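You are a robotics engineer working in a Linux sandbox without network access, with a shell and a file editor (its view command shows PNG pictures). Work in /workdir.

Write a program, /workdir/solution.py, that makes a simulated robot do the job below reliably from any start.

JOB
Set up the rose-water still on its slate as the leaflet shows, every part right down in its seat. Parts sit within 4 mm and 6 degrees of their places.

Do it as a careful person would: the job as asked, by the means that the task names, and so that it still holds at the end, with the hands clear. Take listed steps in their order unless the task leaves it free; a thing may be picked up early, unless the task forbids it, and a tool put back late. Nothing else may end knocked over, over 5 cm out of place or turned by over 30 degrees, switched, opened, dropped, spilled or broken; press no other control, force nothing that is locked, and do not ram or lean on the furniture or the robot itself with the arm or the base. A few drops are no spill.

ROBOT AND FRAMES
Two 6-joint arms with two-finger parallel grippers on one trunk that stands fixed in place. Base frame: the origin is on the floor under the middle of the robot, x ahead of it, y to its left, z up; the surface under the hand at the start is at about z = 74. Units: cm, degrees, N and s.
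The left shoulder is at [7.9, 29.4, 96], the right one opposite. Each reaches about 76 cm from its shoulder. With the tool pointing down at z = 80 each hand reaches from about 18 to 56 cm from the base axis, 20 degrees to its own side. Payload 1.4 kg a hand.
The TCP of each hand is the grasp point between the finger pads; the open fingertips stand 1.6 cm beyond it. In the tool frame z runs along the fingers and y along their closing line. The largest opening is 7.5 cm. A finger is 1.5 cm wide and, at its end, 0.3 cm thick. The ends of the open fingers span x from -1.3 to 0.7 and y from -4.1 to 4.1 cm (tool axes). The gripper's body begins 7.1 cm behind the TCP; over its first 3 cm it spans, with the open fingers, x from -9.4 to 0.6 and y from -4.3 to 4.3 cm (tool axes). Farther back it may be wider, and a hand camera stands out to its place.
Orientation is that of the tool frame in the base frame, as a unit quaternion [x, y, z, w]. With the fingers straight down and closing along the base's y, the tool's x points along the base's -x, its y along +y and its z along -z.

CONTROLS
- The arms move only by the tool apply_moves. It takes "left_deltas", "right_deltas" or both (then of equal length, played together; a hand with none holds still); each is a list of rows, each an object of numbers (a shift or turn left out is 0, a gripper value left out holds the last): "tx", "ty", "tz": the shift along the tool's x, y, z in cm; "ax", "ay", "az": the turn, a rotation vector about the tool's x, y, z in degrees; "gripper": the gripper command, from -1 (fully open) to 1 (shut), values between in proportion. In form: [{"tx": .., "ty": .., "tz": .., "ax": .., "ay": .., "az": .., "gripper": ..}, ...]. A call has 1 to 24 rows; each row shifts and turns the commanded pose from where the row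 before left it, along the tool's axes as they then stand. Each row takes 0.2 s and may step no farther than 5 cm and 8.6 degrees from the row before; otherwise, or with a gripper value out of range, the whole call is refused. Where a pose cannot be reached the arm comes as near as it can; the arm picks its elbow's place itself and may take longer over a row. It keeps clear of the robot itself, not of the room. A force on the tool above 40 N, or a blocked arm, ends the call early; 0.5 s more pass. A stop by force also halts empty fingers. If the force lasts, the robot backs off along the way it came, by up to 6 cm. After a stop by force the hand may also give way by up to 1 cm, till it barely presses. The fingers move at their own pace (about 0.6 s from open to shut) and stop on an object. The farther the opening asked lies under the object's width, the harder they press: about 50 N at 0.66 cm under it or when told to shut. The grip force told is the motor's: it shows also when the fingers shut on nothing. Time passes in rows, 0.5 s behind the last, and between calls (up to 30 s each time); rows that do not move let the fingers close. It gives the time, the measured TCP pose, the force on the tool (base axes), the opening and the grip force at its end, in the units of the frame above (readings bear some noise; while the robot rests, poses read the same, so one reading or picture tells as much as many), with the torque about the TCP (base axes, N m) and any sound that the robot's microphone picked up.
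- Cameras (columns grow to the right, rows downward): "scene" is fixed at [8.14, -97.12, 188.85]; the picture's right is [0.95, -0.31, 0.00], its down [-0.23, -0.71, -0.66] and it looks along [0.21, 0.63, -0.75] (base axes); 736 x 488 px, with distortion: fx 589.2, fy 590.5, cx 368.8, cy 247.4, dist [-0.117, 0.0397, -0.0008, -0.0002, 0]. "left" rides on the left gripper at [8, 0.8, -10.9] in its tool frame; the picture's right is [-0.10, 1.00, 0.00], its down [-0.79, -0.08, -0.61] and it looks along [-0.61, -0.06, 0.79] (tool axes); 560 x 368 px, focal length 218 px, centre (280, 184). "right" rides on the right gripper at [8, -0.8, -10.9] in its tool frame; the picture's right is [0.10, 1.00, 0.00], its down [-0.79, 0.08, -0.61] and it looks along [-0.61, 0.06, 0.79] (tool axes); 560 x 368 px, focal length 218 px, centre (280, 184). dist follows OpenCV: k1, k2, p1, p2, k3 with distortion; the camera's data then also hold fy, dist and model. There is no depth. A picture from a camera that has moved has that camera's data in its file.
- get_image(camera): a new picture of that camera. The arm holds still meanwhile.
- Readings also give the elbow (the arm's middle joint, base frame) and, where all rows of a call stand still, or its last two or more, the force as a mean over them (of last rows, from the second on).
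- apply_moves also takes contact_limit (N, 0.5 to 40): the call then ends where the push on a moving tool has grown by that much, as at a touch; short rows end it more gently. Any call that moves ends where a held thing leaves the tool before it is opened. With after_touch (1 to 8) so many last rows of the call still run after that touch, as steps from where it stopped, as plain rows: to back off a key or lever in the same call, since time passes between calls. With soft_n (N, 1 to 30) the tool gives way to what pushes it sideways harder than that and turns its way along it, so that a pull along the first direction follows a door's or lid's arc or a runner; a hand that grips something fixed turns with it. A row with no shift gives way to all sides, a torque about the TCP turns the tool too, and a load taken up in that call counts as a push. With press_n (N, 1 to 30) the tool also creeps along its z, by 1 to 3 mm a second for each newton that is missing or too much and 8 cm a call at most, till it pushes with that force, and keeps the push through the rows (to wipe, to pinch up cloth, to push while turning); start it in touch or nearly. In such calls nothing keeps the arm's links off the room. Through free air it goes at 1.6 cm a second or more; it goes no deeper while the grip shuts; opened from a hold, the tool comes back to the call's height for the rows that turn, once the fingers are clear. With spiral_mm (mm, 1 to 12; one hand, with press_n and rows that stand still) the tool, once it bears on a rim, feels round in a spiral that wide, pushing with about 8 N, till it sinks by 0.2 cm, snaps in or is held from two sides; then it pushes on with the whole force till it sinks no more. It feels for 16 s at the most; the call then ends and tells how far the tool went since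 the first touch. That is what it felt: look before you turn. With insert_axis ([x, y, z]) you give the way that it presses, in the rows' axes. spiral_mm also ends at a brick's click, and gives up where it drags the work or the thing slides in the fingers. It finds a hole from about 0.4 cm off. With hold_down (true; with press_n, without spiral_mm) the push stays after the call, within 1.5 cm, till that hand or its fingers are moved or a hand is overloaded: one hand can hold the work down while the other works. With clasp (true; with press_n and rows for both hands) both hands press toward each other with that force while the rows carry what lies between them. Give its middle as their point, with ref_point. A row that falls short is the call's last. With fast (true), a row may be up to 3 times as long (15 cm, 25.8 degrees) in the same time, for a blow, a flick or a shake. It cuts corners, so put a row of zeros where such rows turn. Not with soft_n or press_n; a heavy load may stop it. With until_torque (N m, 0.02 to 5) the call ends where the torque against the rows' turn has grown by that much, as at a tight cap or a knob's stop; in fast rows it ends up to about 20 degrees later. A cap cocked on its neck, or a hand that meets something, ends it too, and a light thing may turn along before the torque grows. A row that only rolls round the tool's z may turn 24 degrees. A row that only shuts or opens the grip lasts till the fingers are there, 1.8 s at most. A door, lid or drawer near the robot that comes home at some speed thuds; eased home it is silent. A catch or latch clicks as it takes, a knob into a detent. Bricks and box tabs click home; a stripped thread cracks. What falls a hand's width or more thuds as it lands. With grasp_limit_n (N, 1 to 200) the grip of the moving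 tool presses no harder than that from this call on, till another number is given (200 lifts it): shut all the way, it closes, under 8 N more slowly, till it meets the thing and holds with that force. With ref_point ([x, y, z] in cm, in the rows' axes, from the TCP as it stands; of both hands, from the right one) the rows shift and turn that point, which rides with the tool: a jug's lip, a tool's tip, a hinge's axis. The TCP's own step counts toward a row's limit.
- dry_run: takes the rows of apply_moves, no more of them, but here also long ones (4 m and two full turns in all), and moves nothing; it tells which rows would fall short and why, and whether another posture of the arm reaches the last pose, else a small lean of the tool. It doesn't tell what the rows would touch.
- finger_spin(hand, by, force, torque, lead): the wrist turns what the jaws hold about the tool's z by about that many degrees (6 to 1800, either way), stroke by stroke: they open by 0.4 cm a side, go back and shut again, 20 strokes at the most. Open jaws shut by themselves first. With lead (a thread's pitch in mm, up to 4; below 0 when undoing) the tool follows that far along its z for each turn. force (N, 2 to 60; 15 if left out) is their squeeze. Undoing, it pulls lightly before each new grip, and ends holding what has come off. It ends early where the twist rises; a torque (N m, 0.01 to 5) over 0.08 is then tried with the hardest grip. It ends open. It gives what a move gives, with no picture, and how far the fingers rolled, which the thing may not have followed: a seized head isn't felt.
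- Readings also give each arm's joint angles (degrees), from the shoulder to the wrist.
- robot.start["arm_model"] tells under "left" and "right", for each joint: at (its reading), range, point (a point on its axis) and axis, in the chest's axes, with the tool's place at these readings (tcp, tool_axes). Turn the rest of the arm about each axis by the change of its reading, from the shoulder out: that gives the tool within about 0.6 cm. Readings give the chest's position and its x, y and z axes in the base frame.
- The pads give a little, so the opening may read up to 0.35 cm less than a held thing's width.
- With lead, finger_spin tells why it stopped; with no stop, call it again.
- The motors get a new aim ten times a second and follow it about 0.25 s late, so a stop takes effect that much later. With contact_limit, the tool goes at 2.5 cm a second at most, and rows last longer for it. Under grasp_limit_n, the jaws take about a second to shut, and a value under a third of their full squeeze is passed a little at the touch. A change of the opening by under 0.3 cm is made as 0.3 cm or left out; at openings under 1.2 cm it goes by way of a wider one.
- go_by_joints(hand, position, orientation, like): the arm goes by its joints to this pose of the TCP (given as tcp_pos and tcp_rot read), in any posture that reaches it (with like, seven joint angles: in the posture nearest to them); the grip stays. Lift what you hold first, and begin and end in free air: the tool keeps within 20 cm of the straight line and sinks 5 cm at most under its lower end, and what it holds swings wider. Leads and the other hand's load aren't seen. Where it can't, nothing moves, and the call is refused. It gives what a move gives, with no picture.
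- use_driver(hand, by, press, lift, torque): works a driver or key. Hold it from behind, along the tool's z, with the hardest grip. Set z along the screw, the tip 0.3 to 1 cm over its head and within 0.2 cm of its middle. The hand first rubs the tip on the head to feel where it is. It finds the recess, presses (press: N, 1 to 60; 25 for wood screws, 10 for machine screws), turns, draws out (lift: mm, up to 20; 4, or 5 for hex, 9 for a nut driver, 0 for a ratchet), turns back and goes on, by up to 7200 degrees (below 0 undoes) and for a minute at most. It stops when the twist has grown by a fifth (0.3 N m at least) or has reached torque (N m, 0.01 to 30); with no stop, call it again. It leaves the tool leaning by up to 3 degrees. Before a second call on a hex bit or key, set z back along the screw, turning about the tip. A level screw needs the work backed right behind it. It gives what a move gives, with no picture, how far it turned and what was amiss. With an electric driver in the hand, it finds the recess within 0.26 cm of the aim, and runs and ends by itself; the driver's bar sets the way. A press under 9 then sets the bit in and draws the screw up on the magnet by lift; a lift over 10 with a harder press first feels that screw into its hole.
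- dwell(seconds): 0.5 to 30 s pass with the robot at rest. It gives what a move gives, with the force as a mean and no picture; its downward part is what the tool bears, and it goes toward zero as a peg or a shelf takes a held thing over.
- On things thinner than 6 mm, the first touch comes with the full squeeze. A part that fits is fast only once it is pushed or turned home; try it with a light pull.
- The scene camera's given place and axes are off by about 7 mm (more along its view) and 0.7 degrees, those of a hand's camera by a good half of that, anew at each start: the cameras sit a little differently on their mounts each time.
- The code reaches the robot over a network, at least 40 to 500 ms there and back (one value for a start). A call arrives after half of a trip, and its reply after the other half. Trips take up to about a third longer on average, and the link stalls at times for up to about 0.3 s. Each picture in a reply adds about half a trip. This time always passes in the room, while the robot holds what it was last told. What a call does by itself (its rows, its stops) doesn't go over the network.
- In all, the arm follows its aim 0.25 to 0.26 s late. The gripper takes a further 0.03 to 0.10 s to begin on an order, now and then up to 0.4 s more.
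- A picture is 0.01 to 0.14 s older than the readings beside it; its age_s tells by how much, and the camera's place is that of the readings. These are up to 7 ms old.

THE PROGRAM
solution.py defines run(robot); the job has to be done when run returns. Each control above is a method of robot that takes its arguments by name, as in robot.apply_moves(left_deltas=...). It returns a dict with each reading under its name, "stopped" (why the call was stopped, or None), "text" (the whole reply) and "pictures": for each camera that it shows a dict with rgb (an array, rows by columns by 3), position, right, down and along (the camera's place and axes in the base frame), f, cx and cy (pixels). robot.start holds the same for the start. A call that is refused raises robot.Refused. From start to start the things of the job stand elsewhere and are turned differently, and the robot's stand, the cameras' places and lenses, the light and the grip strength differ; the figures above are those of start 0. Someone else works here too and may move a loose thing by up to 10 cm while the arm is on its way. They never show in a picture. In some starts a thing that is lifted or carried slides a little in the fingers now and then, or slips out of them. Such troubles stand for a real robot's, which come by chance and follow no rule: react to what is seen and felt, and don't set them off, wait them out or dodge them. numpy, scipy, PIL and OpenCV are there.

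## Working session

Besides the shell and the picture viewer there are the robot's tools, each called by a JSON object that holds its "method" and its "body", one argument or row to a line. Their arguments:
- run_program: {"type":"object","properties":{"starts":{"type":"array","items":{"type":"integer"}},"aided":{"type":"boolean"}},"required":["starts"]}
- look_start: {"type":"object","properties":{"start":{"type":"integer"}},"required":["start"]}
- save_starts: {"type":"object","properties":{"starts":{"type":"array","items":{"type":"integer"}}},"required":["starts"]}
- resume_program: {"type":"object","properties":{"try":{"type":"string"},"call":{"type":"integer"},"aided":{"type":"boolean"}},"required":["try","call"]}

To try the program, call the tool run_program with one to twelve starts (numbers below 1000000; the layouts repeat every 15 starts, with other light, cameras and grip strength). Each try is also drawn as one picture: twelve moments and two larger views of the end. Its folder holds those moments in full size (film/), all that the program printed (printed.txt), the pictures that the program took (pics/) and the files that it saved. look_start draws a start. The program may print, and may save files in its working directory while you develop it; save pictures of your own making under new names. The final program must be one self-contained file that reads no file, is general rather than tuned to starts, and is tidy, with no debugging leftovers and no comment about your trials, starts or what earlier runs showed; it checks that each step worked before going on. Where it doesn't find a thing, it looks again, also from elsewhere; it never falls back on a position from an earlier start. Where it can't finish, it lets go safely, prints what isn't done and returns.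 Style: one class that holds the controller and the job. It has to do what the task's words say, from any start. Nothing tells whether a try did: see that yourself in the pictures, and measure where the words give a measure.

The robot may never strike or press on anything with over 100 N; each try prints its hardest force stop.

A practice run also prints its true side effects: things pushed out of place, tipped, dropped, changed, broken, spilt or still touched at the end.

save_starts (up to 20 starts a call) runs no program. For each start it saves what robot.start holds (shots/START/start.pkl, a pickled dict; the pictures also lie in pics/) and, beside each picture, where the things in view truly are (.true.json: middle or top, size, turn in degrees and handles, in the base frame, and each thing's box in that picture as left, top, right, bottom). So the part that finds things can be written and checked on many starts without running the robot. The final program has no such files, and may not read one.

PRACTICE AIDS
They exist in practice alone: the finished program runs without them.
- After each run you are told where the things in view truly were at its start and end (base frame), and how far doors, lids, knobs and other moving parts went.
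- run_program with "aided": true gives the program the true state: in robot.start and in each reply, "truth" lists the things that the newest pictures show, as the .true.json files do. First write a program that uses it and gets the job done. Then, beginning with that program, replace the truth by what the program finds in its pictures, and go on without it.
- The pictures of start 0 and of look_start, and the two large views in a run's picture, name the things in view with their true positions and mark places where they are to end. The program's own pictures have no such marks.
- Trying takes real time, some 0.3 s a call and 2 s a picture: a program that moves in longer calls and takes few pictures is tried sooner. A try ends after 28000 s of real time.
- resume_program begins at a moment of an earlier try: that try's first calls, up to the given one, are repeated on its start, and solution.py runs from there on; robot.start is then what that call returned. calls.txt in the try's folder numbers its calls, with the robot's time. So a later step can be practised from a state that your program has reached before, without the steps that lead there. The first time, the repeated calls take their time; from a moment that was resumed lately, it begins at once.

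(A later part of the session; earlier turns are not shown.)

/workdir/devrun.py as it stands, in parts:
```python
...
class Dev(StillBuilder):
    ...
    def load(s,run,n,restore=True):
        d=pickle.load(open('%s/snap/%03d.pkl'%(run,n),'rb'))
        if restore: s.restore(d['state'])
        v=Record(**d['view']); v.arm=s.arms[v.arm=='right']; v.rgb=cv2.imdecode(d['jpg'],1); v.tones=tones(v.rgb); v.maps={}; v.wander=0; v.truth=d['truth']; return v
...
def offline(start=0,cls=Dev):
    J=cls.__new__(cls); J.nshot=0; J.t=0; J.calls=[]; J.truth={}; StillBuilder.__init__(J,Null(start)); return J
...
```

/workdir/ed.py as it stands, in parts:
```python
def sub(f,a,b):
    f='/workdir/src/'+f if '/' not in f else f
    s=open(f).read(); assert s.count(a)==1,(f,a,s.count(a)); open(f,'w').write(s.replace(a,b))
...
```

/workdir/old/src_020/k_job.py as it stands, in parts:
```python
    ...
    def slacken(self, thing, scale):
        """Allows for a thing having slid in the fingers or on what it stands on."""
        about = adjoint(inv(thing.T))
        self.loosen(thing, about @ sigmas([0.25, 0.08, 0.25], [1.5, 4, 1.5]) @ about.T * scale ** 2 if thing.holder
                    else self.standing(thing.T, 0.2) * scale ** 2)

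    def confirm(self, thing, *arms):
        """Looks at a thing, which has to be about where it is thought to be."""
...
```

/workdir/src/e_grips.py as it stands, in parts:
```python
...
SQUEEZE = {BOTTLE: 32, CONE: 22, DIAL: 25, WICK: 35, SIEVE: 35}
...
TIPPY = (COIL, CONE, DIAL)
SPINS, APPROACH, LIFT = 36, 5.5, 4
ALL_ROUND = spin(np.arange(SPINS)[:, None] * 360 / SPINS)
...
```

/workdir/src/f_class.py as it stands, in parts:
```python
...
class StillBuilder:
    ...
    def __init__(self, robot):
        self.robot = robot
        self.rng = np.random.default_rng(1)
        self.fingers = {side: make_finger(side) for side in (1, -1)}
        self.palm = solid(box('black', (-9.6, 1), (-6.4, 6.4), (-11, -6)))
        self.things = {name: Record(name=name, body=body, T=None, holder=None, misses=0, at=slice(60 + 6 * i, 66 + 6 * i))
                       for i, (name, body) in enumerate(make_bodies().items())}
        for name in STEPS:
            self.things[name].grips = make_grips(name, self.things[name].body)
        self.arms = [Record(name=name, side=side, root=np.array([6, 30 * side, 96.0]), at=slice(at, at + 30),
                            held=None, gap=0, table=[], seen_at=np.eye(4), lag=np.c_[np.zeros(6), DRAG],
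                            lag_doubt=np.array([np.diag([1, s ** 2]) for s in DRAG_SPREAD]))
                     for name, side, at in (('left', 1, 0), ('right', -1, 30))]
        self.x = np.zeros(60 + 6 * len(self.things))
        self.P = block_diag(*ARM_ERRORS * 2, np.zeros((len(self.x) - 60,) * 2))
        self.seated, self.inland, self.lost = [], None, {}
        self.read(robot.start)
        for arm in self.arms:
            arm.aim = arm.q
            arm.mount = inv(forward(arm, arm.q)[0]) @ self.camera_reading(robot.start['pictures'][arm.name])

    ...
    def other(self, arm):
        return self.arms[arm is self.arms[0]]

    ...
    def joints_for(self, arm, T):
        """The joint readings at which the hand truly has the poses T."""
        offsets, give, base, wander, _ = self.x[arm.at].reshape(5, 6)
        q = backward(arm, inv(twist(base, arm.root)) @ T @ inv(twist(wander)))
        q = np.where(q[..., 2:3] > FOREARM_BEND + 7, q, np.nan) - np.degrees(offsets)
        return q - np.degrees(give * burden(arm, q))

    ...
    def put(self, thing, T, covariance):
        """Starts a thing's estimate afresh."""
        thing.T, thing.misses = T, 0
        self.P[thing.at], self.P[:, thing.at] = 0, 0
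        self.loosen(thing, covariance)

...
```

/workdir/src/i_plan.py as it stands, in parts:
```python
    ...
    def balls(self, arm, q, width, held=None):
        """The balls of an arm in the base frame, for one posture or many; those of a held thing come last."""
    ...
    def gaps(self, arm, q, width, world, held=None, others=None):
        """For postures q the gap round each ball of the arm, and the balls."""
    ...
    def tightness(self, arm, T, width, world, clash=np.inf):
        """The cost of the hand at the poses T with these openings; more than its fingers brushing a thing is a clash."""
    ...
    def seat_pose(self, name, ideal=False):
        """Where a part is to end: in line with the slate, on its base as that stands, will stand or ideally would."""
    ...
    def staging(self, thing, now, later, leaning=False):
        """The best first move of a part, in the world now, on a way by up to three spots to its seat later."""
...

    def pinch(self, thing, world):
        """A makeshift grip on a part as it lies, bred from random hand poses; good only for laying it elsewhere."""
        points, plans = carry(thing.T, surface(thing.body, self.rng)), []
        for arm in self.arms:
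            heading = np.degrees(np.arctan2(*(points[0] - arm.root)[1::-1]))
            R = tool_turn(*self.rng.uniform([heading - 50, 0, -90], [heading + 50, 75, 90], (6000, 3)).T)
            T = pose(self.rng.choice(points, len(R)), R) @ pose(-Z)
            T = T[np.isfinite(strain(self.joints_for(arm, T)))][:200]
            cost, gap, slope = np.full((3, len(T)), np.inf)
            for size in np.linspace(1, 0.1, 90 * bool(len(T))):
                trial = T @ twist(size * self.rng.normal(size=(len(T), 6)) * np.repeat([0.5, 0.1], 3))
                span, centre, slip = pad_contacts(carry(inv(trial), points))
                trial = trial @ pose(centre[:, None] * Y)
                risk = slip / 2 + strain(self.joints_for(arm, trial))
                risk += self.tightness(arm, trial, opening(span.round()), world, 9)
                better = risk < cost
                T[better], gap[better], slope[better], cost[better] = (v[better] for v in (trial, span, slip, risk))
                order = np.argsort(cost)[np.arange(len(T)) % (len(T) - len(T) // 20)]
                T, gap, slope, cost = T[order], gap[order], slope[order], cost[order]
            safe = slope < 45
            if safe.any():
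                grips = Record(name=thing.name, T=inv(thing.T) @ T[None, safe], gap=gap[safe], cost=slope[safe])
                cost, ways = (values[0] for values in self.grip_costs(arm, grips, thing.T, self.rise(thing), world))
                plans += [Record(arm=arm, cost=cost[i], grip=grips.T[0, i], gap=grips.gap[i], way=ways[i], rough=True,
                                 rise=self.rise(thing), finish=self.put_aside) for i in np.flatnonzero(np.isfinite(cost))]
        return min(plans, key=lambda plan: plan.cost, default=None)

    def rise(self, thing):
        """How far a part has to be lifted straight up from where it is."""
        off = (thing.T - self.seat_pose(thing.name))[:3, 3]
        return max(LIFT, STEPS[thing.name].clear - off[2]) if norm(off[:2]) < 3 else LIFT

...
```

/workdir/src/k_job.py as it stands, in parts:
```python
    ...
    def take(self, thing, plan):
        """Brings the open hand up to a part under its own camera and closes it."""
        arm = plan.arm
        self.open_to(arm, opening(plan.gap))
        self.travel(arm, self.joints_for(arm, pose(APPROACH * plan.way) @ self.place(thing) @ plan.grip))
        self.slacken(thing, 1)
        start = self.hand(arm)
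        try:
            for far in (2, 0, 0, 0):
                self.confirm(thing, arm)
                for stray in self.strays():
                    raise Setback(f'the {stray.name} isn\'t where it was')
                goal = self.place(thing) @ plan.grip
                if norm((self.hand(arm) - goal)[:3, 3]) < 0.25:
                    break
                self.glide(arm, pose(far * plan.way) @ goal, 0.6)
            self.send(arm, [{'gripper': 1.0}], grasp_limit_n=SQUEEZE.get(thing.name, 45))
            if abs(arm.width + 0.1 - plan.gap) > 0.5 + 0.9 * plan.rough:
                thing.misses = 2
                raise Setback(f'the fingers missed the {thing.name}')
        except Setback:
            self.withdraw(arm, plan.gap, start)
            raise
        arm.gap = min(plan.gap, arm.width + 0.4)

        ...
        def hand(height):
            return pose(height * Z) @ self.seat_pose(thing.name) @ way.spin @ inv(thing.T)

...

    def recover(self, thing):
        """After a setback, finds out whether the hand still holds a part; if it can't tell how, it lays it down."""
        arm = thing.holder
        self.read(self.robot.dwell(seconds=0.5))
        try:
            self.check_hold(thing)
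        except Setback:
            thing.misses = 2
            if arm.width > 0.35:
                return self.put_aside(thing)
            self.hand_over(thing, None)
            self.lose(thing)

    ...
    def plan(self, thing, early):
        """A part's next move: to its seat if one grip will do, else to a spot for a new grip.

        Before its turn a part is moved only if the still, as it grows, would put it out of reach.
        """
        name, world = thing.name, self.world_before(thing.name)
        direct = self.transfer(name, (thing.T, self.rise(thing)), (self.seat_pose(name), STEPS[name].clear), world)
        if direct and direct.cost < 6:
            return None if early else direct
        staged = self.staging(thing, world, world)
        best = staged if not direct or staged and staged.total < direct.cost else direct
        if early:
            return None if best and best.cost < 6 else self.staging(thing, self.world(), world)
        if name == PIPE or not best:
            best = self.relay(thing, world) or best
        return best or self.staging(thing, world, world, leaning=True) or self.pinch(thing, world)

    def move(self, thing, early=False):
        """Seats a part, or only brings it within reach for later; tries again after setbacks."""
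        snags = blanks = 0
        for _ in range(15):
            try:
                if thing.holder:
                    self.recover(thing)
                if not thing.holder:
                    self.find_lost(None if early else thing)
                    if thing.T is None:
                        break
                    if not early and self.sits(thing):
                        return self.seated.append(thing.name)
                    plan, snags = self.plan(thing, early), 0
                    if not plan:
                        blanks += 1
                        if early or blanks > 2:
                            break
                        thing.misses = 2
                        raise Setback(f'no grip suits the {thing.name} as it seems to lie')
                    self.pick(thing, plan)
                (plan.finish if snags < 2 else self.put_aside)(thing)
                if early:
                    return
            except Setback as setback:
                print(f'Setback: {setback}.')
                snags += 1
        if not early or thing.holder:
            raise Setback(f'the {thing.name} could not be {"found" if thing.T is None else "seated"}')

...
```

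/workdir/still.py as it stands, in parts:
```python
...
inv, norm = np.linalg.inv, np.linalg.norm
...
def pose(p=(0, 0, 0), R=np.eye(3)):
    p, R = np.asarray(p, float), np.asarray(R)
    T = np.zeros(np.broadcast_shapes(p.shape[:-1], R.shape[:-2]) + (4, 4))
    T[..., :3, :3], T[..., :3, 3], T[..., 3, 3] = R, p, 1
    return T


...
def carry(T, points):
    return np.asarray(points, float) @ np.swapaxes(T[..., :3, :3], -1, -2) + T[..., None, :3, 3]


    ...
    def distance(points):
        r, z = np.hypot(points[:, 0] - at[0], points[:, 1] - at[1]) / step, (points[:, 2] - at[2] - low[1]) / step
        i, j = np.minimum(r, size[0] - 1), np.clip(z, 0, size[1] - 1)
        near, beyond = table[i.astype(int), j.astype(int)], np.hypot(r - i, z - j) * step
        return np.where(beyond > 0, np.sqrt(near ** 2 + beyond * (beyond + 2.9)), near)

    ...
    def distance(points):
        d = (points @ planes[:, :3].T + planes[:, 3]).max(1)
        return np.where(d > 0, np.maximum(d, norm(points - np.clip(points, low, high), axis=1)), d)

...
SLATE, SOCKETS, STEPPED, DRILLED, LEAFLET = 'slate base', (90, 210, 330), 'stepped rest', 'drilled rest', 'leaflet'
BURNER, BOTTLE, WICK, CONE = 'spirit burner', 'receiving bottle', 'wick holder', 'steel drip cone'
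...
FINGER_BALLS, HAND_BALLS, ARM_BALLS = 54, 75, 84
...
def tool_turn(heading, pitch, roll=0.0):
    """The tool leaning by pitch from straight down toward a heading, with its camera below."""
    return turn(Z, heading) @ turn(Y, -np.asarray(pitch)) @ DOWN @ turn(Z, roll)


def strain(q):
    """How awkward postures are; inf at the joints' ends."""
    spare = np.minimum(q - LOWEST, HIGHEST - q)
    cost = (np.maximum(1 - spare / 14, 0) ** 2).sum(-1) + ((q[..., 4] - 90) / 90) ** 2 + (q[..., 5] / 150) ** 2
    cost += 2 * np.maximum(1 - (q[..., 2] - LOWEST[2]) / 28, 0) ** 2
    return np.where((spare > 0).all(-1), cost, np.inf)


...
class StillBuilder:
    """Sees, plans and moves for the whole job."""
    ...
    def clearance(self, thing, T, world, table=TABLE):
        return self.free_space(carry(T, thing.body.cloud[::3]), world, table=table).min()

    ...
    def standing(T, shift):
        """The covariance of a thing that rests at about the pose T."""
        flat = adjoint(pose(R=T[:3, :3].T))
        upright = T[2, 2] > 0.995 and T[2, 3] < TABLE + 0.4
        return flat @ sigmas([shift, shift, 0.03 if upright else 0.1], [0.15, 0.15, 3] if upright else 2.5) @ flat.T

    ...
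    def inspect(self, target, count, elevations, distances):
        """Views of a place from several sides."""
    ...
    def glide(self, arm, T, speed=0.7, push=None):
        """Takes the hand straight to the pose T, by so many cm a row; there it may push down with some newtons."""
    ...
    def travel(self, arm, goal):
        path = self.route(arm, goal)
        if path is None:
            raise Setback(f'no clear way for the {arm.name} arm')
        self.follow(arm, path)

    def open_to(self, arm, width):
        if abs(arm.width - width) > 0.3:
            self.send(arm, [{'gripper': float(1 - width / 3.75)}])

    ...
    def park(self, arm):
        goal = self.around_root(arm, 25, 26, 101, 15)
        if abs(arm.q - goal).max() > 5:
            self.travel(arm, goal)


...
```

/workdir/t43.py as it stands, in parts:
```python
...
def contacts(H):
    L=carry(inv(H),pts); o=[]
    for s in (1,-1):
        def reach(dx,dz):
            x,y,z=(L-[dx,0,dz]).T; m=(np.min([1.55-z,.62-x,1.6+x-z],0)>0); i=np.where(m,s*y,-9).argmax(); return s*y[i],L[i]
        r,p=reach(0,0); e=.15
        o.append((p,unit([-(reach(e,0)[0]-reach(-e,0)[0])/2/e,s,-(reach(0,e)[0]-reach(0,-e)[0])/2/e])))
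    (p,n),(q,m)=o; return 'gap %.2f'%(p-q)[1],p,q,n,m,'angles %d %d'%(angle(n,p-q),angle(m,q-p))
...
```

```bash
cd /workdir && cat src/h_find.py
```

```text
    # ------------------------------------------------------------------------------------------------ finding

    def prepare(self, view):
        """Gives a view its colours against the table's, and weights for the pixels that nothing known explains."""
        kept, self.x = self.x, self.x.copy()
        self.x[view.arm.at][WANDER] = view.wander
        view.items, self.x = self.stage(view), kept
        if not hasattr(view, 'tint'):
            points = carry(inv(view.T), grid(np.arange(32, 85, 1.5), np.arange(-62, 63, 1.5), [TABLE]))
            points = points[~self.hidden(view, view.items, points)]
            if len(points) > 150:
                view.arm.table.append(np.median(sample(view.rgb, project(view, points)), axis=0))
            view.tint = tint(view.rgb, np.median(view.arm.table, axis=0))
        solids, rests, slate, rings = np.zeros((4, *view.rgb.shape[:2]), np.float32)
        for key, item in view.items.items():
            for shell in item.body.shells:
                points = carry(item.T, shell)
                pixels = project(view, points[points[:, 2] > 1]).round().clip(-9999, 9999).astype(np.int32)
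                if len(pixels) > 2:
                    mask = {SLATE: slate, DRILLED: rests, STEPPED: rests}.get(key, solids)
                    cv2.fillConvexPoly(mask, cv2.convexHull(pixels), 1)
            if key == SLATE:
                points = carry(item.T, item.body.skin[item.body.paint == 'brass', :3])
                rings[tuple(project(view, points[in_frame(view, points)]).round().astype(int).T[::-1])] = 1
        if self.inland is not None:
            top = np.float32(self.inland.reshape(FIELD_SIZE) > 0)
            solids = np.maximum(solids, 1 - cv2.warpPerspective(top, cell_pixels(view, 0), view.rgb.shape[1::-1]))
        solids, rests, slate = (cv2.dilate(mask, np.ones((3, 3))) for mask in (solids, rests, slate))
        view.open = (1 - solids) * (1 - rests)
        view.explained = np.max([solids, rests * paint_share(view, 'wood'), slate * paint_share(view, 'slate'),
                                 cv2.dilate(rings, np.ones((7, 7)))], axis=0)

    def sights(self, thing, T, views, most=5):
        """The best views of a thing at the pose T, each with the thing's pose from the camera and its edges."""
        sights = []
        centre = middle(thing, T)
        for view in sorted(views, key=lambda view: norm(view.T[:3, 3] - centre)):
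            item = Record(key=thing.name, body=thing.body, T=inv(view.T) @ T)
            if len(sights) < most and self.show_edges(view, {**view.items, thing.name: item}, thing.name):
                sights.append((view, item.T, item.edges))
        return sights

    def rate(self, thing, T, views):
        """The share of a thing's edges at the pose T that the views bear out, each within its own small error."""
        found, length = 0, 15
        for sight in self.sights(thing, T, views):
            fit = polish([sight], sigmas(0.003 * norm(sight[1][:3, 3]), 0.1), np.zeros(6))
            found, length = found + fit.merit, length + fit.length
        return found / length

    def refine(self, thing, T, views, shift, free):
        """The pose near T at which a thing's edges fit the views best; unless it is free it stays as it rests."""
        swing = min(45 / thing.body.radius, 9)
        frame = adjoint(pose(thing.body.centre, T[:3, :3].T))
        covariance = frame @ (sigmas(shift / 2, 1.3 * swing) if free else sigmas(
            [shift, shift, 0.15], [0.7, 0.7, 1 if abs(T[2, 2]) > 0.99 and thing.name not in UNROUND else swing])) @ frame.T
        for scale in (1, 0.4, 0.1) if free else (1, 0.1):
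            sights = self.sights(thing, T, views)
            if sights:
                T = T @ twist(match_edges(sights, covariance * scale, self.rng, 700, 1))
        return T

    def lying(self, thing, views, allowed, fallen):
        """Likely poses of a thing on the bare table by its colours, each with its merit."""
        poses = table_poses(thing, fallen)
        tall = 1 if thing.name == LEAFLET else max(carry(T, thing.body.cloud)[:, 2].max() for T in poses)
        volume = paint_volume(views, set(thing.body.paint), int(tall / CELL) + 3)
        fits = np.array([paint_fit(volume, thing.body, T) for T in poses]) * allowed
        least, most = (0.35, 30) if fallen and thing.name in STEPS else (0.5, 6 if thing.name in TIPPY else 3)
        least, guesses = max(0.08, least * fits.max()), []
        while len(guesses) < most and fits.max() > least:
            k, i, j = np.unravel_index(fits.argmax(), fits.shape)
            guesses.append((fits.max(), pose([*(FIELD_CORNER + CELL * np.array([i, j])), TABLE]) @ poses[k]))
            alike = [angle(T[:3, 2], poses[k][:3, 2]) < 50 for T in poses]
            fits[alike, max(i - 6, 0):i + 7, max(j - 6, 0):j + 7] = 0
        return guesses

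    def leaning(self, thing, views):
        """Likely poses of a thing on or against others by its colours, each with its merit."""
        volume, world = paint_volume(views, set(thing.body.paint), 44), self.world()
        cells = np.argwhere((volume > 0.25) & (self.inland.reshape(FIELD_SIZE) > 0))
        seeds = CELLS[0] + CELL * cells[:, [1, 2, 0]]
        room = self.free_space(np.vstack([seeds, CELLS[:1]]), world, table=0)[:-1]
        volume[tuple(cells[room < -0.2].T)] = -0.5
        seeds, guesses = seeds[(room > 0) & (room < 3)], []
        poses, merits = tumble_fit(volume, thing.body, seeds, self.rng) if len(seeds) else ([], np.zeros(0))
        for i in np.argsort(-merits)[:(merits > 0.1).sum()]:
            alike = [norm(middle(thing, T) - middle(thing, poses[i])) < 2.5 and angle(T[:3, 2], poses[i][:3, 2]) < 25
                     for _, T in guesses]
            if len(guesses) < 12 and not any(alike) and -0.8 < self.clearance(thing, poses[i], world, 0) < 1:
                guesses.append((merits[i], poses[i]))
        return guesses

    def clearance(self, thing, T, world, table=TABLE):
        return self.free_space(carry(T, thing.body.cloud[::3]), world, table=table).min()

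    def sunk(self, thing, T):
        """The pose T, moved straight down or up till the thing just bears on what is under it."""
        world, T = self.world(thing.name), pose(Z) @ T
        for _ in range(25):
            T = pose(-(self.clearance(thing, T, world) + 0.05).clip(0, 3) * Z) @ T
        return T

    def guesses(self, thing, views, allowed, fallen):
        """Poses worth trying for a thing, each with its merit and whether the thing is free to tilt there."""
        homes = [self.things[rest].T @ seat for name, rest, seat in STANDS
                 if name == thing.name and self.things[rest].T is not None]
        guesses = [(0.4, T, False) for T in homes]
        if fallen or not homes:
            guesses += [(merit, T, False) for merit, T in self.lying(thing, views, allowed, fallen)]
        if fallen and thing.name in STEPS:
            guesses += [(merit, T, True) for merit, T in self.leaning(thing, views)]
            if STEPS[thing.name].base in self.seated + [SLATE] and self.things[SLATE].T is not None:
                guesses.append((0.3, self.seat_pose(thing.name), True))
        if thing.name in self.lost:
            leans = [np.zeros(3)] + list(0.4 * ring(6)) * (thing.name in STEPS)
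            guesses += [(0.3, self.sunk(thing, self.lost[thing.name] @ twist(np.r_[0, 0, 0, lean], thing.body.centre)),
                         thing.name in STEPS) for lean in leans]
        return guesses

    def offers(self, thing, guesses, views):
        """Each guess fitted to the views and rated, if there is room for it; it ranks lower upside down."""
        for merit, T, free in guesses:
            T = self.refine(thing, T, views, 0.8 + 0.04 * thing.body.radius, free)
            if thing.name in UNROUND:
                spins = T @ spin(np.array(UNROUND[thing.name][1]))
                T = self.refine(thing, max(spins, key=lambda T: self.rate(thing, T, views)), views, 0.25, free)
            if self.has_room(thing, T) and not (free and self.clearance(thing, T, self.world()) > 0.5):
                rating = self.rate(thing, T, views) - 0.02 * (1 - T[2, 2]) - 0.03 * free
                yield Record(thing=thing, T=T, place=middle(thing, T), merit=merit, rating=rating,
                             rank=rating + 0.3 * merit - 0.1 * (T[2, 2] < -0.9))

    def search(self, things, views, fallen=False):
        """The poses that views offer for things, one for each place, the best borne out first."""
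        def best(offers):
            return [offer for offer in sorted(offers, key=lambda offer: -offer.rank) if not any(
                rival.thing is offer.thing and rival.rank > offer.rank and norm(rival.place - offer.place) < 2
                for rival in offers)]

        for view in views:
            self.prepare(view)
        allowed = (self.inland > 1.2) & (CELLS[:, 0] < 87) & (self.free_space(CELLS + Z, self.world()) > 0)
        found = []
        for thing in things:
            offers = best(list(self.offers(thing, self.guesses(thing, views, allowed.reshape(FIELD_SIZE), fallen), views)))
            for near in offers[:3 * (fallen and thing.body.radius < 4)]:
                turned = [pose([*(near.place - middle(thing, T))[:2], TABLE]) @ T for T in table_poses(thing, fallen)]
                offers += self.offers(thing, [(near.merit, T, False) for T in turned], views)
            found += offers
        return best(found)

    def has_room(self, thing, T):
        return self.clearance(thing, T, self.world(*[rest for name, rest, _ in STANDS if name == thing.name])) > -0.6

    def accept(self, offer, least):
        """Gives a missing thing an offered pose if that is borne out so well and there is room for it."""
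        thing = offer.thing
        if thing.T is None and offer.rating > least and self.has_room(thing, offer.T):
            self.put(thing, offer.T, self.standing(offer.T, 0.3))
            self.lost.pop(thing.name, None)

    @staticmethod
    def standing(T, shift):
        """The covariance of a thing that rests at about the pose T."""
        flat = adjoint(pose(R=T[:3, :3].T))
        upright = T[2, 2] > 0.995 and T[2, 3] < TABLE + 0.4
        return flat @ sigmas([shift, shift, 0.03 if upright else 0.1], [0.15, 0.15, 3] if upright else 2.5) @ flat.T

    def anchor(self, views):
        """Finds the slate while the cameras' true poses are still unknown; tells whether that worked."""
        slate, tries = self.things[SLATE], []
        for view in views:
            self.prepare(view)
            tries += [(merit, view, T) for merit, T in self.lying(slate, [view], True, False)[:1]]
        before, results = self.belief(), [(0.15, self.belief())]
        for _, view, T in sorted(tries, key=lambda t: -t[0])[:3]:
            for flip in (0, 180):
                self.believe(before)
                self.put(slate, T @ spin(flip), sigmas([7, 7, 0.02], [0.05, 0.05, 5]))
                item = self.stage(view)[SLATE]
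                self.learn(skew(unit(inv(item.T)[:3, 3])) @ item.A[:3], np.zeros(3), np.eye(3))
                same_arm = [view] + [other for _, other, _ in tries if other.arm is view.arm][:2]
                seen = [s for s in (self.absorb(other).support.get(SLATE) for other in same_arm) if s]
                borne = sum((s.share - 0.3) * s.length for s in seen) / sum([s.length for s in seen], 100)
                results.append((borne, self.belief()))
        self.believe(max(results, key=lambda result: result[0])[1])
        return slate.T is not None

    def reconcile(self, views):
        """Works out the arms' errors and the things' poses anew from the views, starting from what is known."""
        self.P = block_diag(*[0.25 * part for part in ARM_ERRORS] * 2, np.zeros((len(self.x) - 60,) * 2))
        for thing in self.things.values():
            if thing.T is not None:
                self.put(thing, thing.T, self.standing(thing.T, 0.5))
        for view in sorted(views, key=lambda view: -sum(s.length for key, s in view.support.items() if key in self.things)):
            self.absorb(view)

    def take_stock(self, views):
        """Finds what isn't known yet in the views, the large things first."""
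        if self.things[SLATE].T is None:
            if not self.anchor(views):
                return
            slate = self.things[SLATE].T[:3, 3]
            for view in sorted(views, key=lambda view: angle(view.T[:3, 2], slate - view.T[:3, 3])):
                self.prepare(self.absorb(view))
            self.inland = table_top(views)
        for names in ROUNDS + [list(self.things)]:
            wanted = [self.things[name] for name in names if self.things[name].T is None]
            if wanted:
                for offer in self.search(wanted, views):
                    self.accept(offer, 0.4)
                if names is ROUNDS[1] or names is ROUNDS[-1]:
                    self.reconcile(views)

    def inspect(self, target, count, elevations, distances):
        """Views of a place from several sides."""
        views = []
        for arm in sorted((arm for arm in self.arms if not arm.held), key=lambda arm: norm(arm.root - target)):
            if len(views) < count:
                self.park(self.other(arm))
                self.open_to(arm, 0.4)
                for q in self.viewpoints(arm, target, elevations, distances, self.other_balls(arm))[:60]:
                    eye = (self.posture(arm, q)[0] @ arm.mount)[:3, 3]
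                    if len(views) < count and all(angle(eye - target, view.T[:3, 3] - target) > 20 for view in views):
                        path = self.route(arm, q)
                        if path is not None:
                            self.follow(arm, path)
                            views.append(self.look(arm))
        return views

    def missing(self):
        return [thing for name, thing in self.things.items() if thing.T is None and (name in STEPS or name in self.lost)]

    def strays(self):
        """The loose things that pictures have failed to show in their places."""
        return [thing for name, thing in self.things.items()
                if thing.T is not None and thing.misses > 1 and not thing.holder and name not in self.seated + [SLATE]]

    def sweep(self, swerve):
        """Views of the whole table from both hands."""
        views = []
        for arm in self.arms:
            self.park(self.other(arm))
            self.open_to(arm, 0.4)
            for heading, *spot in SURVEY:
                self.travel(arm, self.around_root(arm, heading + swerve, *spot))
                views.append(self.shoot(arm) if self.inland is None else self.look(arm))
        return views

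    def survey(self):
        """Looks over the whole table, and again from elsewhere for what that doesn't show."""
        views = []
        for swerve in (0, 9):
            if self.inland is None:
                views += self.sweep(swerve)
                self.take_stock(views)
        if self.inland is None:
            raise Setback('the slate is nowhere to be seen')
        self.comb(views, [None])

    def comb(self, views, places):
        """Looks round some places, then all over the table, and closely at what is likely, till nothing is missing.

        The place None stands for a sweep of the whole table, unless there are views and no other places.
        """
        tried = []
        for place in places + list(grid([72, 45], [-30, 30, 0, -55, 55], [TABLE])):
            if not self.missing():
                return
            if place is not None:
                views += self.inspect(np.r_[place[:2], TABLE + 2], 4, [58, 45, 70], [30, 36, 44])
            elif len(places) > 1 or not views:
                views += self.sweep(0)
            for again in (True, True, False):
                offers = self.search(self.missing(), views, fallen=True)
                for offer in offers:
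                    inspected = any(norm(offer.place - near) < 4 for near in tried)
                    self.accept(offer, 0.58 if not inspected else 0.44 if offer.rank < 0.5 else 0.37)
                likely = [offer.place for offer in offers if offer.thing.T is None and offer.rating > 0.15
                          and all(norm(offer.place - near) > 4 for near in tried)]
                if not (likely and again):
                    break
                tried.append(likely[0])
                views += self.inspect(likely[0], 3, [50, 35, 65, 80], [19, 23, 28, 36])

    def lose(self, thing):
        self.lost[thing.name], thing.T = thing.T, None

    def find_lost(self, wanted):
        """Looks for the things that aren't where they were, once all has come to rest, and for a missing wanted one."""
        for attempt in range(4):
            strays = self.strays()
            if not strays and (wanted is None or wanted.T is not None or attempt > 1):
                return
            for thing in strays:
                self.lose(thing)
            self.robot.dwell(seconds=10)
            places = np.array([middle(self.things[name], T) for name, T in self.lost.items()]).reshape(-1, 3)
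            self.comb([], list(places[spread(places * [1, 1, 0], 15)]) + [None])
            for name in set(self.lost) - set(STEPS):
                self.put(self.things[name], self.lost.pop(name), sigmas(0.3, 1))
```

```bash
cd /workdir && cat ed.py lay.py && cat src/c_arm.py && sed -n 60,232p src/a_geo.py
```

```text
def sub(f,a,b):
    f='/workdir/src/'+f if '/' not in f else f
    s=open(f).read(); assert s.count(a)==1,(f,a,s.count(a)); open(f,'w').write(s.replace(a,b))
def between(f,a,b,new):
    "replace from the start of a up to (not including) b"
    f='/workdir/src/'+f if '/' not in f else f
    s=open(f).read(); i=s.index(a); j=s.index(b,i+1) if b else len(s); open(f,'w').write(s[:i]+new+s[j:])
"offline builder with the things of a layout at their true places"
from devrun import *
def layout(s):
    J=offline(s); R={int(r.split('start')[1])%15:r for r in glob.glob('/workdir/runs/*') if os.path.exists(r+'/found.pkl')}
    if s in R:
        J.restore(pickle.load(open(R[s]+'/found.pkl','rb'))); J.x[:60]=0; return J
    TT=truths(s)
    if SLATE not in TT: return None
    for n,o in TT.items(): J.put(J.things[n],truth_pose(o),sigmas(.05,.1))
    S=J.things[SLATE].T; J.put(J.things[LEAFLET],pose([S[0,3]+18,S[1,3],74],turn(Z,-93)),sigmas(.05,.1))
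    if DRILLED not in TT and WICK in TT: J.put(J.things[DRILLED],truth_pose(TT[WICK])@pose([9.75,0,-2.4]),sigmas(.05,.1))
    J.inland=np.minimum(np.minimum(CELLS[:,0]-S[0,3]+26.5,68-abs(CELLS[:,1]-S[1,3])),20).clip(0)
    return J
# --------------------------------------------------------------------------------------------------- the arms

UPPER_ARM, FOREARM, FOREARM_BEND, WRIST = 26.4, 25.224, 13.76, 7.4
HAND = np.array([4.41, 0, 16.63])
DOWN = np.diag([-1.0, 1, -1])
LOWEST, HIGHEST = np.array([-85, -60, 21, -85, 18, -114]), np.array([85, 112, 168, 85, 162, 114])
STIFFNESS = np.radians([80, 80, 80, 10, 10, 10])
FINGER_BALLS, HAND_BALLS, ARM_BALLS = 54, 75, 84
ARMS_APART = np.array([0, 0, 0, 4.5, 0])  # the robot won't bring its arms closer together than this
DRAG, DRAG_SPREAD = np.array([[0.25, 0.9, 0.5, 0.5, 0.3, 0.35], [0.08, 0.2, 0.3, 0.3, 0.1, 0.1]])


def forward(arm, q):
    """The tool's pose at joint angles q, and a point on each joint's axis and its direction."""
    q = np.moveaxis(np.asarray(q, float), -1, 0)
    plane = turn(Z, -arm.side * q[0])
    lower = plane @ turn(Y, q[1] + q[2] + q[3] - 180)
    R = lower @ turn(X, arm.side * (q[4] - 90)) @ turn(Z, arm.side * q[5]) @ DOWN
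    shoulder = arm.root + 2 * plane[..., 0]
    elbow = shoulder + UPPER_ARM * (plane @ turn(Y, q[1]))[..., 2]
    wrist = elbow + FOREARM * (plane @ turn(Y, q[1] + q[2] - FOREARM_BEND))[..., 2]
    hand = wrist - WRIST * lower[..., 2]
    points = [arm.root + 0 * hand, shoulder, elbow, wrist, hand, hand]
    axes = [-arm.side * plane[..., 2], *[plane[..., 1]] * 3, arm.side * lower[..., 0], -arm.side * R[..., 2]]
    return pose(hand + R @ HAND, R), np.stack(points, -2), np.stack(axes, -2)


def backward(arm, T):
    """The joint angles for tool poses; nan where they are out of reach."""
    R = T[..., :3, :3]
    hand = T[..., :3, 3] - R @ HAND - arm.root
    heading = np.degrees(np.arctan2(hand[..., 1], hand[..., 0]))
    M = turn(Z, -heading) @ R @ DOWN
    pitch = np.arctan2(M[..., 0, 2], M[..., 2, 2]) + np.pi
    out = np.hypot(hand[..., 0], hand[..., 1]) - 2 - WRIST * np.sin(pitch)
    up = hand[..., 2] - WRIST * np.cos(pitch)
    cos = (out ** 2 + up ** 2 - UPPER_ARM ** 2 - FOREARM ** 2) / (2 * UPPER_ARM * FOREARM)
    bend = np.arccos(np.where(abs(cos) <= 1, cos, np.nan))
    lean = np.degrees(np.arctan2(out, up) - np.arctan2(FOREARM * np.sin(bend), UPPER_ARM + FOREARM * cos))
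    elbow = np.degrees(bend) + FOREARM_BEND
    return np.stack([-arm.side * heading, lean, elbow, np.degrees(pitch) - lean - elbow,
                     90 - arm.side * np.degrees(np.arcsin(np.clip(M[..., 1, 2], -1, 1))),
                     arm.side * np.degrees(np.arctan2(M[..., 1, 0], M[..., 1, 1]))], -1)


def burden(arm, q):
    """Roughly the torque of the arm's own weight on each joint, in N m."""
    T, points, axes = forward(arm, q)
    masses = [(points[..., j:j + 2, :].mean(-2), kg, j) for j, kg in ((1, 1.4), (2, 0.9), (3, 0.45))]
    masses.append((points[..., 4, :] + 6 * T[..., :3, 2], 1.0, 4))
    return sum((axes * np.cross(at[..., None, :] - points, -0.0981 * kg * Z)).sum(-1) * (np.arange(6) <= last)
               for at, kg, last in masses)


def tool_turn(heading, pitch, roll=0.0):
    """The tool leaning by pitch from straight down toward a heading, with its camera below."""
    return turn(Z, heading) @ turn(Y, -np.asarray(pitch)) @ DOWN @ turn(Z, roll)


def strain(q):
    """How awkward postures are; inf at the joints' ends."""
    spare = np.minimum(q - LOWEST, HIGHEST - q)
    cost = (np.maximum(1 - spare / 14, 0) ** 2).sum(-1) + ((q[..., 4] - 90) / 90) ** 2 + (q[..., 5] / 150) ** 2
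    cost += 2 * np.maximum(1 - (q[..., 2] - LOWEST[2]) / 28, 0) ** 2
    return np.where((spare > 0).all(-1), cost, np.inf)


def hand_balls(side, width):
    """Balls that fill a hand, in the tool's frame: x, y, z, radius and the gap each should keep."""
    balls = []
    for z in (1.47, 0.8, 0.1, -0.7, -1.5, -2.4, -3.5, -4.8, -6.2):
        r, front, back, gap = (np.interp(-z, [-1.6, 1.5, 6.3], v) for v in
                               ([.13, .38, 1.3], [.62, .7, .7], [-.2, -2.9, -7.1], [.3, .5, 1]))
        balls += [(x, s * (width / 2 + r), z, r, gap) for x in np.linspace(back + r, front - r, 3) for s in (1, -1)]
    balls += [(x, y, -8.5, 1.7, 1.2) for x in (-1, -3.3, -5.6, -7.9) for y in (-3.2, 0, 3.2)]
    balls += [(x, 0.1 * side * x, -13 + 0.15 * x, 0.8, 1.2) for x in (0, 1.5, 3, 4.5, 6, 7.5)]
    return np.array(balls + [(8.6, 0.85 * side, -11.7, 1.45, 1), (-4.4, 0, -12.5, 3.4, 1.5), (-4.4, 0, -16.6, 4.3, 2)])


def link_balls(joints):
    """Balls along the forearm and the upper arm, given the points on the joints' axes."""
    shares = np.array([(0, 0, 1 - t, t) for t in np.linspace(1, 0, 6)] + [(0, t, 1 - t, 0) for t in (.25, .5, .75)])
    centres = shares @ joints[..., :4, :]
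    return np.concatenate([centres, np.broadcast_to([4.4, 2], centres.shape[:-1] + (2,))], -1)



def untwist(T):
    return np.r_[T[:3, 3], Rotation.from_matrix(T[:3, :3]).as_rotvec()]


def adjoint(T):
    R = T[:3, :3]
    return np.block([[R, skew(T[:3, 3]) @ R], [np.zeros((3, 3)), R]])


def angle(a, b):
    return np.degrees(np.arccos(np.clip((unit(a) * unit(b)).sum(-1), -1, 1)))


def grid(*axes):
    return np.stack(np.meshgrid(*axes, indexing='ij'), -1).reshape(-1, len(axes))


def ring(count):
    a = (np.arange(count) + 0.5) * 2 * np.pi / count
    return np.c_[np.cos(a), np.sin(a), np.zeros(count)]


def spread(points, spacing):
    """Indices of a subset of the points that lie about so far apart."""
    return np.unique(np.floor(points / spacing).astype(int), axis=0, return_index=True)[1]


# --------------------------------------------------------------------------------------------------- solids

def segment_distance(points, a, b):
    d = b - a
    length2 = (d * d).sum(1)
    along = points @ d.T - (a * d).sum(1)
    t = np.clip(along / length2, 0, 1)
    square = (points ** 2).sum(1)[:, None] - 2 * points @ a.T + (a * a).sum(1) - t * (2 * along - t * length2)
    return np.sqrt(np.maximum(square.min(1), 0))


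def lathe(paint, profile, at=(0, 0, 0)):
    """A turned solid; the profile lists radius, height, radius, height ... with the outer side going up."""
    a = np.reshape(np.array(profile, float), (-1, 2))
    b, at = np.roll(a, -1, 0), np.array(at, float)
    real = (a[:, 0] > 0) | (b[:, 0] > 0)
    normal = unit((b - a)[:, ::-1] * [1, -1])
    sharp = (normal * np.roll(normal, 1, 0)).sum(1) < 0.85
    creases, hoops, skin = [], [], []
    for i in np.flatnonzero(real):
        if sharp[i] and a[i, 0] > 0:
            c = ring(int(14 + 14 * a[i, 0]))
            creases.append(np.c_[at + c * a[i, 0] + Z * a[i, 1], np.cross(Z, c)])
        j = (i + 1) % len(a)
        first = normal[i] if sharp[i] else unit(normal[i] + normal[i - 1])
        last = normal[i] if sharp[j] else unit(normal[i] + normal[j])
        count = int(norm(b[i] - a[i]) / 0.25 + 0.7)
        for k in range(count):
            t = (k + 0.5) / count
            (r, z), n = a[i] + t * (b[i] - a[i]), unit(first + t * (last - first))
            if n[0] > 0.05:
                hoops.append(np.r_[at + Z * z, Z, r, n])
            if k % 2 == 0:
                c = ring(int(5 + 11 * r))
                skin.append(np.c_[at + c * r + Z * z, c * n[0] + Z * n[1]])
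    step, low = 0.025, np.array([0, a[:, 1].min() - 1.5])
    size = ((a.max(0) + 1.5 - low) / step).astype(int)
    q = low + (grid(*map(np.arange, size)) + 0.5) * step
    slope = (b[:, 0] - a[:, 0]) / np.where(a[:, 1] == b[:, 1], 1, b[:, 1] - a[:, 1])
    crossed = ((a[:, 1] > q[:, 1:]) != (b[:, 1] > q[:, 1:])) & (q[:, :1] < a[:, 0] + (q[:, 1:] - a[:, 1]) * slope)
    table = (segment_distance(q, a[real], b[real]) * (1 - 2 * (crossed.sum(1) % 2))).reshape(size)

    def distance(points):
        r, z = np.hypot(points[:, 0] - at[0], points[:, 1] - at[1]) / step, (points[:, 2] - at[2] - low[1]) / step
        i, j = np.minimum(r, size[0] - 1), np.clip(z, 0, size[1] - 1)
        near, beyond = table[i.astype(int), j.astype(int)], np.hypot(r - i, z - j) * step
        return np.where(beyond > 0, np.sqrt(near ** 2 + beyond * (beyond + 2.9)), near)

    return Record(paint=paint, creases=creases, hoops=hoops, skin=skin, distance=distance)


def tube(paint, radius, path):
    """A round bar along a path."""
    path = np.reshape(np.array(path, float), (-1, 3))
    run = np.r_[0, np.cumsum(norm(np.diff(path, axis=0), axis=1))]
    centres = np.array([np.interp(np.arange(0.15, run[-1], 0.35), run, c) for c in path.T]).T
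    axes = unit(np.gradient(centres, axis=0))
    u = unit(np.cross(axes, [0.61, 0.53, 0.59]))
    normals = [(c * u + s * np.cross(axes, u))[::2] for c, s, _ in ring(6)]
    return Record(paint=paint, creases=[], hoops=[np.r_[c, a, radius, 1, 0] for c, a in zip(centres, axes)],
                  skin=[np.c_[centres[::2] + radius * n, n] for n in normals],
                  distance=lambda points: segment_distance(points, path[:-1], path[1:]) - radius)


def block(paint, corners):
    """The convex solid round the corners."""
    corners = np.reshape(np.array(corners, float), (-1, 3))
    hull = ConvexHull(corners)
    planes = hull.equations
    creases, skin = [], []
    for i, face in enumerate(hull.simplices):
        for k, j in enumerate(hull.neighbors[i]):
            if j > i and planes[i, :3] @ planes[j, :3] < 0.9:
                a, b = corners[np.delete(face, k)]
                count = int(norm(b - a) ** 0.75 / 0.3) + 1
                t = (np.arange(count)[:, None] + 0.5) / count
                creases.append(np.c_[a + t * (b - a), np.tile(unit(b - a), (count, 1))])
        a, b, c = corners[face]
        count = int(norm(np.cross(b - a, c - a)) ** 0.9) + 1
        w = (np.arange(1, count + 1)[:, None] * [0.7549, 0.5698] + 0.5) % 1
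        w = np.where(w.sum(1, keepdims=True) > 1, 1 - w, w)
        skin.append(np.c_[a + w @ [b - a, c - a], np.tile(planes[i, :3], (count, 1))])
    planes = np.unique(planes.round(6), axis=0)
    low, high = corners.min(0), corners.max(0)

    def distance(points):
        d = (points @ planes[:, :3].T + planes[:, 3]).max(1)
        return np.where(d > 0, np.maximum(d, norm(points - np.clip(points, low, high), axis=1)), d)

    return Record(paint=paint, creases=creases, hoops=[], skin=skin, distance=distance)


def box(paint, *spans):
    return block(paint, grid(*spans))


def solid(*pieces):
    """Joins pieces into one body with its sharp edges, smooth hoops, surface points and distance function."""
    def distance(points):
        return np.min([p.distance(points) for p in pieces], axis=0)

    def gather(field, width):
        rows = [np.vstack(getattr(p, field) + [np.zeros((0, width))]) for p in pieces]
        return np.vstack(rows), np.repeat([p.paint for p in pieces], [len(r) for r in rows])

    creases, hoops, (skin, paint) = gather('creases', 6)[0], gather('hoops', 9)[0], gather('skin', 6)
    outer = distance(skin[:, :3] + 0.05 * skin[:, 3:]) > 0
    cloud = np.vstack([creases[:, :3], skin[outer, :3]])
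    low, high = cloud.min(0), cloud.max(0)
    shells = [np.vstack(p.creases + p.skin)[:, :3] for p in pieces]
    return Record(creases=creases, hoops=hoops, skin=skin[outer], paint=paint[outer], distance=distance, cloud=cloud,
                  shells=[points[ConvexHull(points).vertices] for points in shells],
                  low=low, high=high, centre=(low + high) / 2, radius=norm(cloud - (low + high) / 2, axis=1).max())


def outline(body, eye):
    """Points and tangents of the edges that a body could show to an eye given in the body's frame."""
    centre, axis, r, nr, nz = np.split(body.hoops, [3, 6, 7, 8], axis=1)
    height = ((eye - centre) * axis).sum(1, keepdims=True)
    out = eye - centre - height * axis
    cos = (r - nz * height / nr) / np.maximum(norm(out, axis=1, keepdims=True), 1e-6)
    rows = [body.creases]
    for side in (1, -1):
        radial = cos * unit(out) + side * np.sqrt(np.maximum(1 - cos ** 2, 0)) * np.cross(axis, unit(out))
        points = centre + r * radial
        rows.append(np.c_[points, unit(np.cross(nr * radial + nz * axis, points - eye))][abs(cos[:, 0]) < 1])
    return np.vstack(rows)


def blocked(body, eye, points, margin=0.0):
    """Whether the body, grown by the margin, stands between each point and the eye (all in the body's frame)."""
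    far = norm(eye - points, axis=1)
    ray = (eye - points) / far[:, None] + 1e-9
    a, b = (body.low - margin - 0.1 - points) / ray, (body.high + margin + 0.1 - points) / ray
    t, end = np.maximum(np.minimum(a, b).max(1), 0.1), np.minimum(np.maximum(a, b).min(1), far)
    hit = np.zeros(len(points), bool)
    live = np.flatnonzero(t < end)
    while len(live):
        d = body.distance(points[live] + t[live, None] * ray[live]) - margin
        hit[live] = d < -0.02
        t[live] += np.maximum(d, 0.08)
        live = live[~hit[live] & (t[live] < end[live])]
    return hit
```

```bash
cd /workdir && cp -r src old/src_ctx9a && python3 - <<'E'
from ed import *
sub('e_grips.py',"SPINS, APPROACH, LIFT = 36, 5.5, 4","SPINS, APPROACH, LIFT, SHOVE = 36, 5.5, 4, 4")
sub('i_plan.py',"""            heading = np.degrees(np.arctan2(*(points[0] - arm.root)[1::-1]))
            R = tool_turn(*self.rng.uniform([heading - 50, 0, -90], [heading + 50, 75, 90], (6000, 3)).T)
            T = pose(self.rng.choice(points, len(R)), R) @ pose(-Z)
            T = T[np.isfinite(strain(self.joints_for(arm, T)))][:200]
""","""            T = self.touches(arm, points)
""")
sub('i_plan.py',"""    def pinch(self, thing, world):
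""",'''    def touches(self, arm, points):
        """Some random hand poses within reach that have the fingertips at one of the points."""
        heading = np.degrees(np.arctan2(*(points[0] - arm.root)[1::-1]))
        R = tool_turn(*self.rng.uniform([heading - 50, 0, -90], [heading + 50, 75, 90], (6000, 3)).T)
        T = pose(self.rng.choice(points, len(R)), R) @ pose(-1.2 * Z)
        return T[np.isfinite(strain(self.joints_for(arm, T)))][:200]

    def pinch(self, thing, world):
''')
sub('i_plan.py',"""    def rise(self, thing):
""",'''    def clearing(self, thing, rest, most):
        """The best short shove of an empty rest after which a pinch of a part beside it costs so much at most."""
        world, others, plans = self.world(), self.world(rest.name, thing.name), []
        for way in (X, -X, Y, -Y):
            moved = {**world, rest.name: rest.T @ pose(SHOVE * way)}
            if min(self.clearance(rest, T, others, 0) for T in (rest.T, moved[rest.name])) < 0.8:
                continue
            pinch = self.clearance(rest, moved[rest.name], {thing.name: thing.T}, 0) > -0.3 and self.pinch(thing, moved)
            for arm in self.arms if pinch and pinch.cost < most else ():
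                T = self.touches(arm, carry(rest.T, [1.4 * Z - way * (rest.body.high + 1.2)]))
                along, shut = rest.T[:3, :3] @ way, np.zeros(len(T))
                cost = sum(self.tightness(arm, pose(shift) @ T, shut, things) + strain(self.joints_for(arm, pose(shift) @ T))
                           for shift, things in ((APPROACH * Z, world), (0 * Z, world), (SHOVE * along, moved)))
                plans += [Record(arm=arm, cost=pinch.cost + c / 3, T=start, way=along) for c, start in zip(cost, T) if c < 30]
        return min(plans, key=lambda plan: plan.cost, default=None)

    def rise(self, thing):
''')
sub('k_job.py',"""        return best or self.staging(thing, world, world, leaning=True) or self.pinch(thing, world)
""",'''        return best or self.staging(thing, world, world, leaning=True)

    def last_resort(self, thing):
        """A makeshift grip on a part; a rest that hems the part in is first shoved off a little, but only once."""
        pinch = self.pinch(thing, self.world())
        for rest in self.unmoved:
            if rest.T is not None and self.clearance(thing, thing.T, {rest.name: rest.T}, 0) < 4:
                plan = self.clearing(thing, rest, pinch.cost - 4 if pinch else np.inf)
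                if plan:
                    self.shove(rest, plan)
                    self.slacken(thing, 2)
                    self.confirm(thing, plan.arm)
                    return self.plan(thing, False) or self.last_resort(thing)
        return pinch
''')
sub('k_job.py',"""                    plan, snags = self.plan(thing, early), 0
""","""                    plan, snags = self.plan(thing, early) or not early and self.last_resort(thing), 0
""")
sub('k_job.py',"""    def recover(self, thing):
""",'''    def shove(self, rest, plan):
        """Pushes a rest along the table with the shut fingers."""
        arm = plan.arm
        self.park(self.other(arm))
        self.open_to(arm, 0)
        start = inv(rest.T) @ plan.T
        self.travel(arm, self.joints_for(arm, pose(APPROACH * Z) @ plan.T))
        for height in (1.5, 0):
            self.confirm(rest, arm)
            self.glide(arm, pose(height * Z) @ rest.T @ start, 0.6)
        room = self.gaps(arm, arm.q, 0, {rest.name: rest.T + pose(Z) - np.eye(4)})
        self.unmoved.remove(rest)
        self.put(rest, pose(SHOVE * plan.way) @ rest.T, self.standing(rest.T, 0.6))
        goal = pose((SHOVE + room) * plan.way) @ self.hand(arm)
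        self.glide(arm, goal, 0.3, 0.01)
        for shift in (-plan.way, APPROACH * Z - plan.way):
            self.glide(arm, pose(shift) @ goal, 0.6)
        self.confirm(rest, arm)

    def recover(self, thing):
''')
sub('k_job.py',"""        room = self.gaps(arm, arm.q, 0, {rest.name: rest.T + pose(Z) - np.eye(4)})
""","""        fingers = self.balls(arm, arm.q, 0)[:FINGER_BALLS]
        room = (rest.body.distance(carry(inv(rest.T), fingers[:, :3])) - fingers[:, 3]).min()
""")
sub('k_job.py',"grasp_limit_n=SQUEEZE.get(thing.name, 45))","grasp_limit_n=SQUEEZE.get(thing.name, 45) / (1 + 2 * plan.rough))")
sub('f_class.py',"        self.seated, self.inland, self.lost = [], None, {}\n","        self.seated, self.inland, self.lost = [], None, {}\n        self.unmoved = [self.things[DRILLED], self.things[STEPPED]]\n")
E
python3 build.py; cat > t45.py <<'E'
from lay import *
import t43
cv2.setNumThreads(1)
J=offline(8); J.load('runs/027_start38',54); th=J.things[CONE]; R=J.things[DRILLED]
J.things[WICK].T=J.seat_pose(WICK); print(J.seated,R.T[:3,3],R.T[:3,0],th.T[:3,3],th.T[:3,2])
for k in range(3):
    t=time.time(); p=J.pinch(th,J.world()); print('pinch',p and p.cost,time.time()-t)
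    s=J.clearing(th,R,p.cost-4 if p else np.inf); print(s and (s.arm.name,s.cost,s.way,s.T[:3,3],s.T[:3,2],s.T[:3,1],J.joints_for(s.arm,s.T)),time.time()-t)
R.T=pose(SHOVE*s.way)@R.T; t=time.time(); p=J.plan(th,False); print(p and (p.cost,p.gap,p.rough,p.finish),time.time()-t)
E
python3 t45.py
```

```text
['spirit burner', 'receiving bottle'] [ 72.47 -31.8   73.99] [ 0.18  0.98 -0.  ] [ 75.83 -37.99  74.35] [ 0.57 -0.68  0.46]
pinch 17.81974957398719 3.00189208984375
None 13.460309505462646
pinch 17.54540417986873 2.8661067485809326
('right', np.float64(8.47582123700972), array([ 0.18,  0.98, -0.  ]), array([ 69.23, -44.86,  76.28]), array([ 0.67, -0.14, -0.73]), array([ 0.1 ,  0.99, -0.1 ]), array([-13.37,  75.14,  42.6 ,  20.9 ,  88.52,  -9.54])) 13.510011434555054
pinch 19.787502953542567 2.6273157596588135
('right', np.float64(6.751465690615084), array([ 0.18,  0.98, -0.  ]), array([ 69.28, -44.8 ,  76.31]), array([ 0.63, -0.19, -0.75]), array([ 0.23,  0.97, -0.06]), array([-12.85,  79.89,  31.49,  29.74,  92.33,  -1.85])) 13.575128555297852
None 14.286757946014404
```

```bash
cd /workdir && cat > t46.py <<'E'
from lay import *
import t43, still, inspect, textwrap
cv2.setNumThreads(1)
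J=offline(8); J.load('runs/027_start38',54); th=J.things[CONE]; R=J.things[DRILLED]
J.things[WICK].T=J.seat_pose(WICK); R.T=R.T@pose(4*X)
src=textwrap.dedent(inspect.getsource(StillBuilder.pinch)); src2=textwrap.dedent(inspect.getsource(StillBuilder.touches))
print(len(J.touches(J.arms[1],carry(th.T,th.body.cloud))))
V=eval(sys.argv[1])
for v in V:
    s=src+src2
    for a,b in v: assert a in s,a; s=s.replace(a,b)
    ns={}; exec(s,vars(still),ns); StillBuilder.pinch=ns['pinch']; StillBuilder.touches=ns['touches']; o=[]; t=time.time()
    for k in range(10):
        p=J.pinch(th,J.world()); o.append('%.1f(%s)'%(p.cost,t43.contacts(th.T@p.grip)[-1][7:]) if p else '-')
    print(v,*o,'%.1fs'%((time.time()-t)/10),flush=True)
E
(OMP_NUM_THREADS=1 python3 t46.py "[[],[('// 20','// 50')],[('6000','20000'),('[:200]','[:400]')]]" > o1.txt 2>&1 &) ; OMP_NUM_THREADS=1 python3 t46.py "[[('6000','20000'),('[:200]','[:400]'),('// 20','// 50')],[('90 *','180 *'),('// 20','// 60')]]"; sleep 20; cat o1.txt
```

```text
200
[('6000', '20000'), ('[:200]', '[:400]'), ('// 20', '// 50')] 5.3(3 1) 18.2(3 5) 2.6(9 11) 2.8(9 8) 3.8(2 1) 3.2(7 9) 4.1(3 2) 5.7(4 6) 2.5(11 12) 2.7(8 7) 6.8s
[('90 *', '180 *'), ('// 20', '// 60')] 2.8(6 6) 2.8(10 10) 2.7(10 9) 3.3(3 3) 3.5(3 5) 2.6(8 8) 4.2(1 1) 3.5(4 4) 2.6(14 13) 3.4(2 2) 5.5s
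200
[] 3.6(6 7) 5.3(5 3) 3.6(6 7) 3.0(12 10) 2.6(9 8) 3.4(13 15) 4.0(1 1) 3.6(18 21) 6.9(5 4) 7.9(16 18) 2.8s
[('// 20', '// 50')] 2.3(20 19) 8.0(9 10) 3.7(21 16) 3.4(3 4) 2.6(9 9) 2.8(8 9) 2.4(16 15) 2.6(11 13) 2.5(13 16) 4.4(2 2) 3.6s
[('6000', '20000'), ('[:200]', '[:400]')] 3.3(7 8) 3.9(32 16) 2.5(12 12) 5.2(8 11) 16.3(6 8) 3.6(2 3) 6.9(4 3) 4.1(0 1) 8.4(3 3) 19.0(4 4) 5.3s
```

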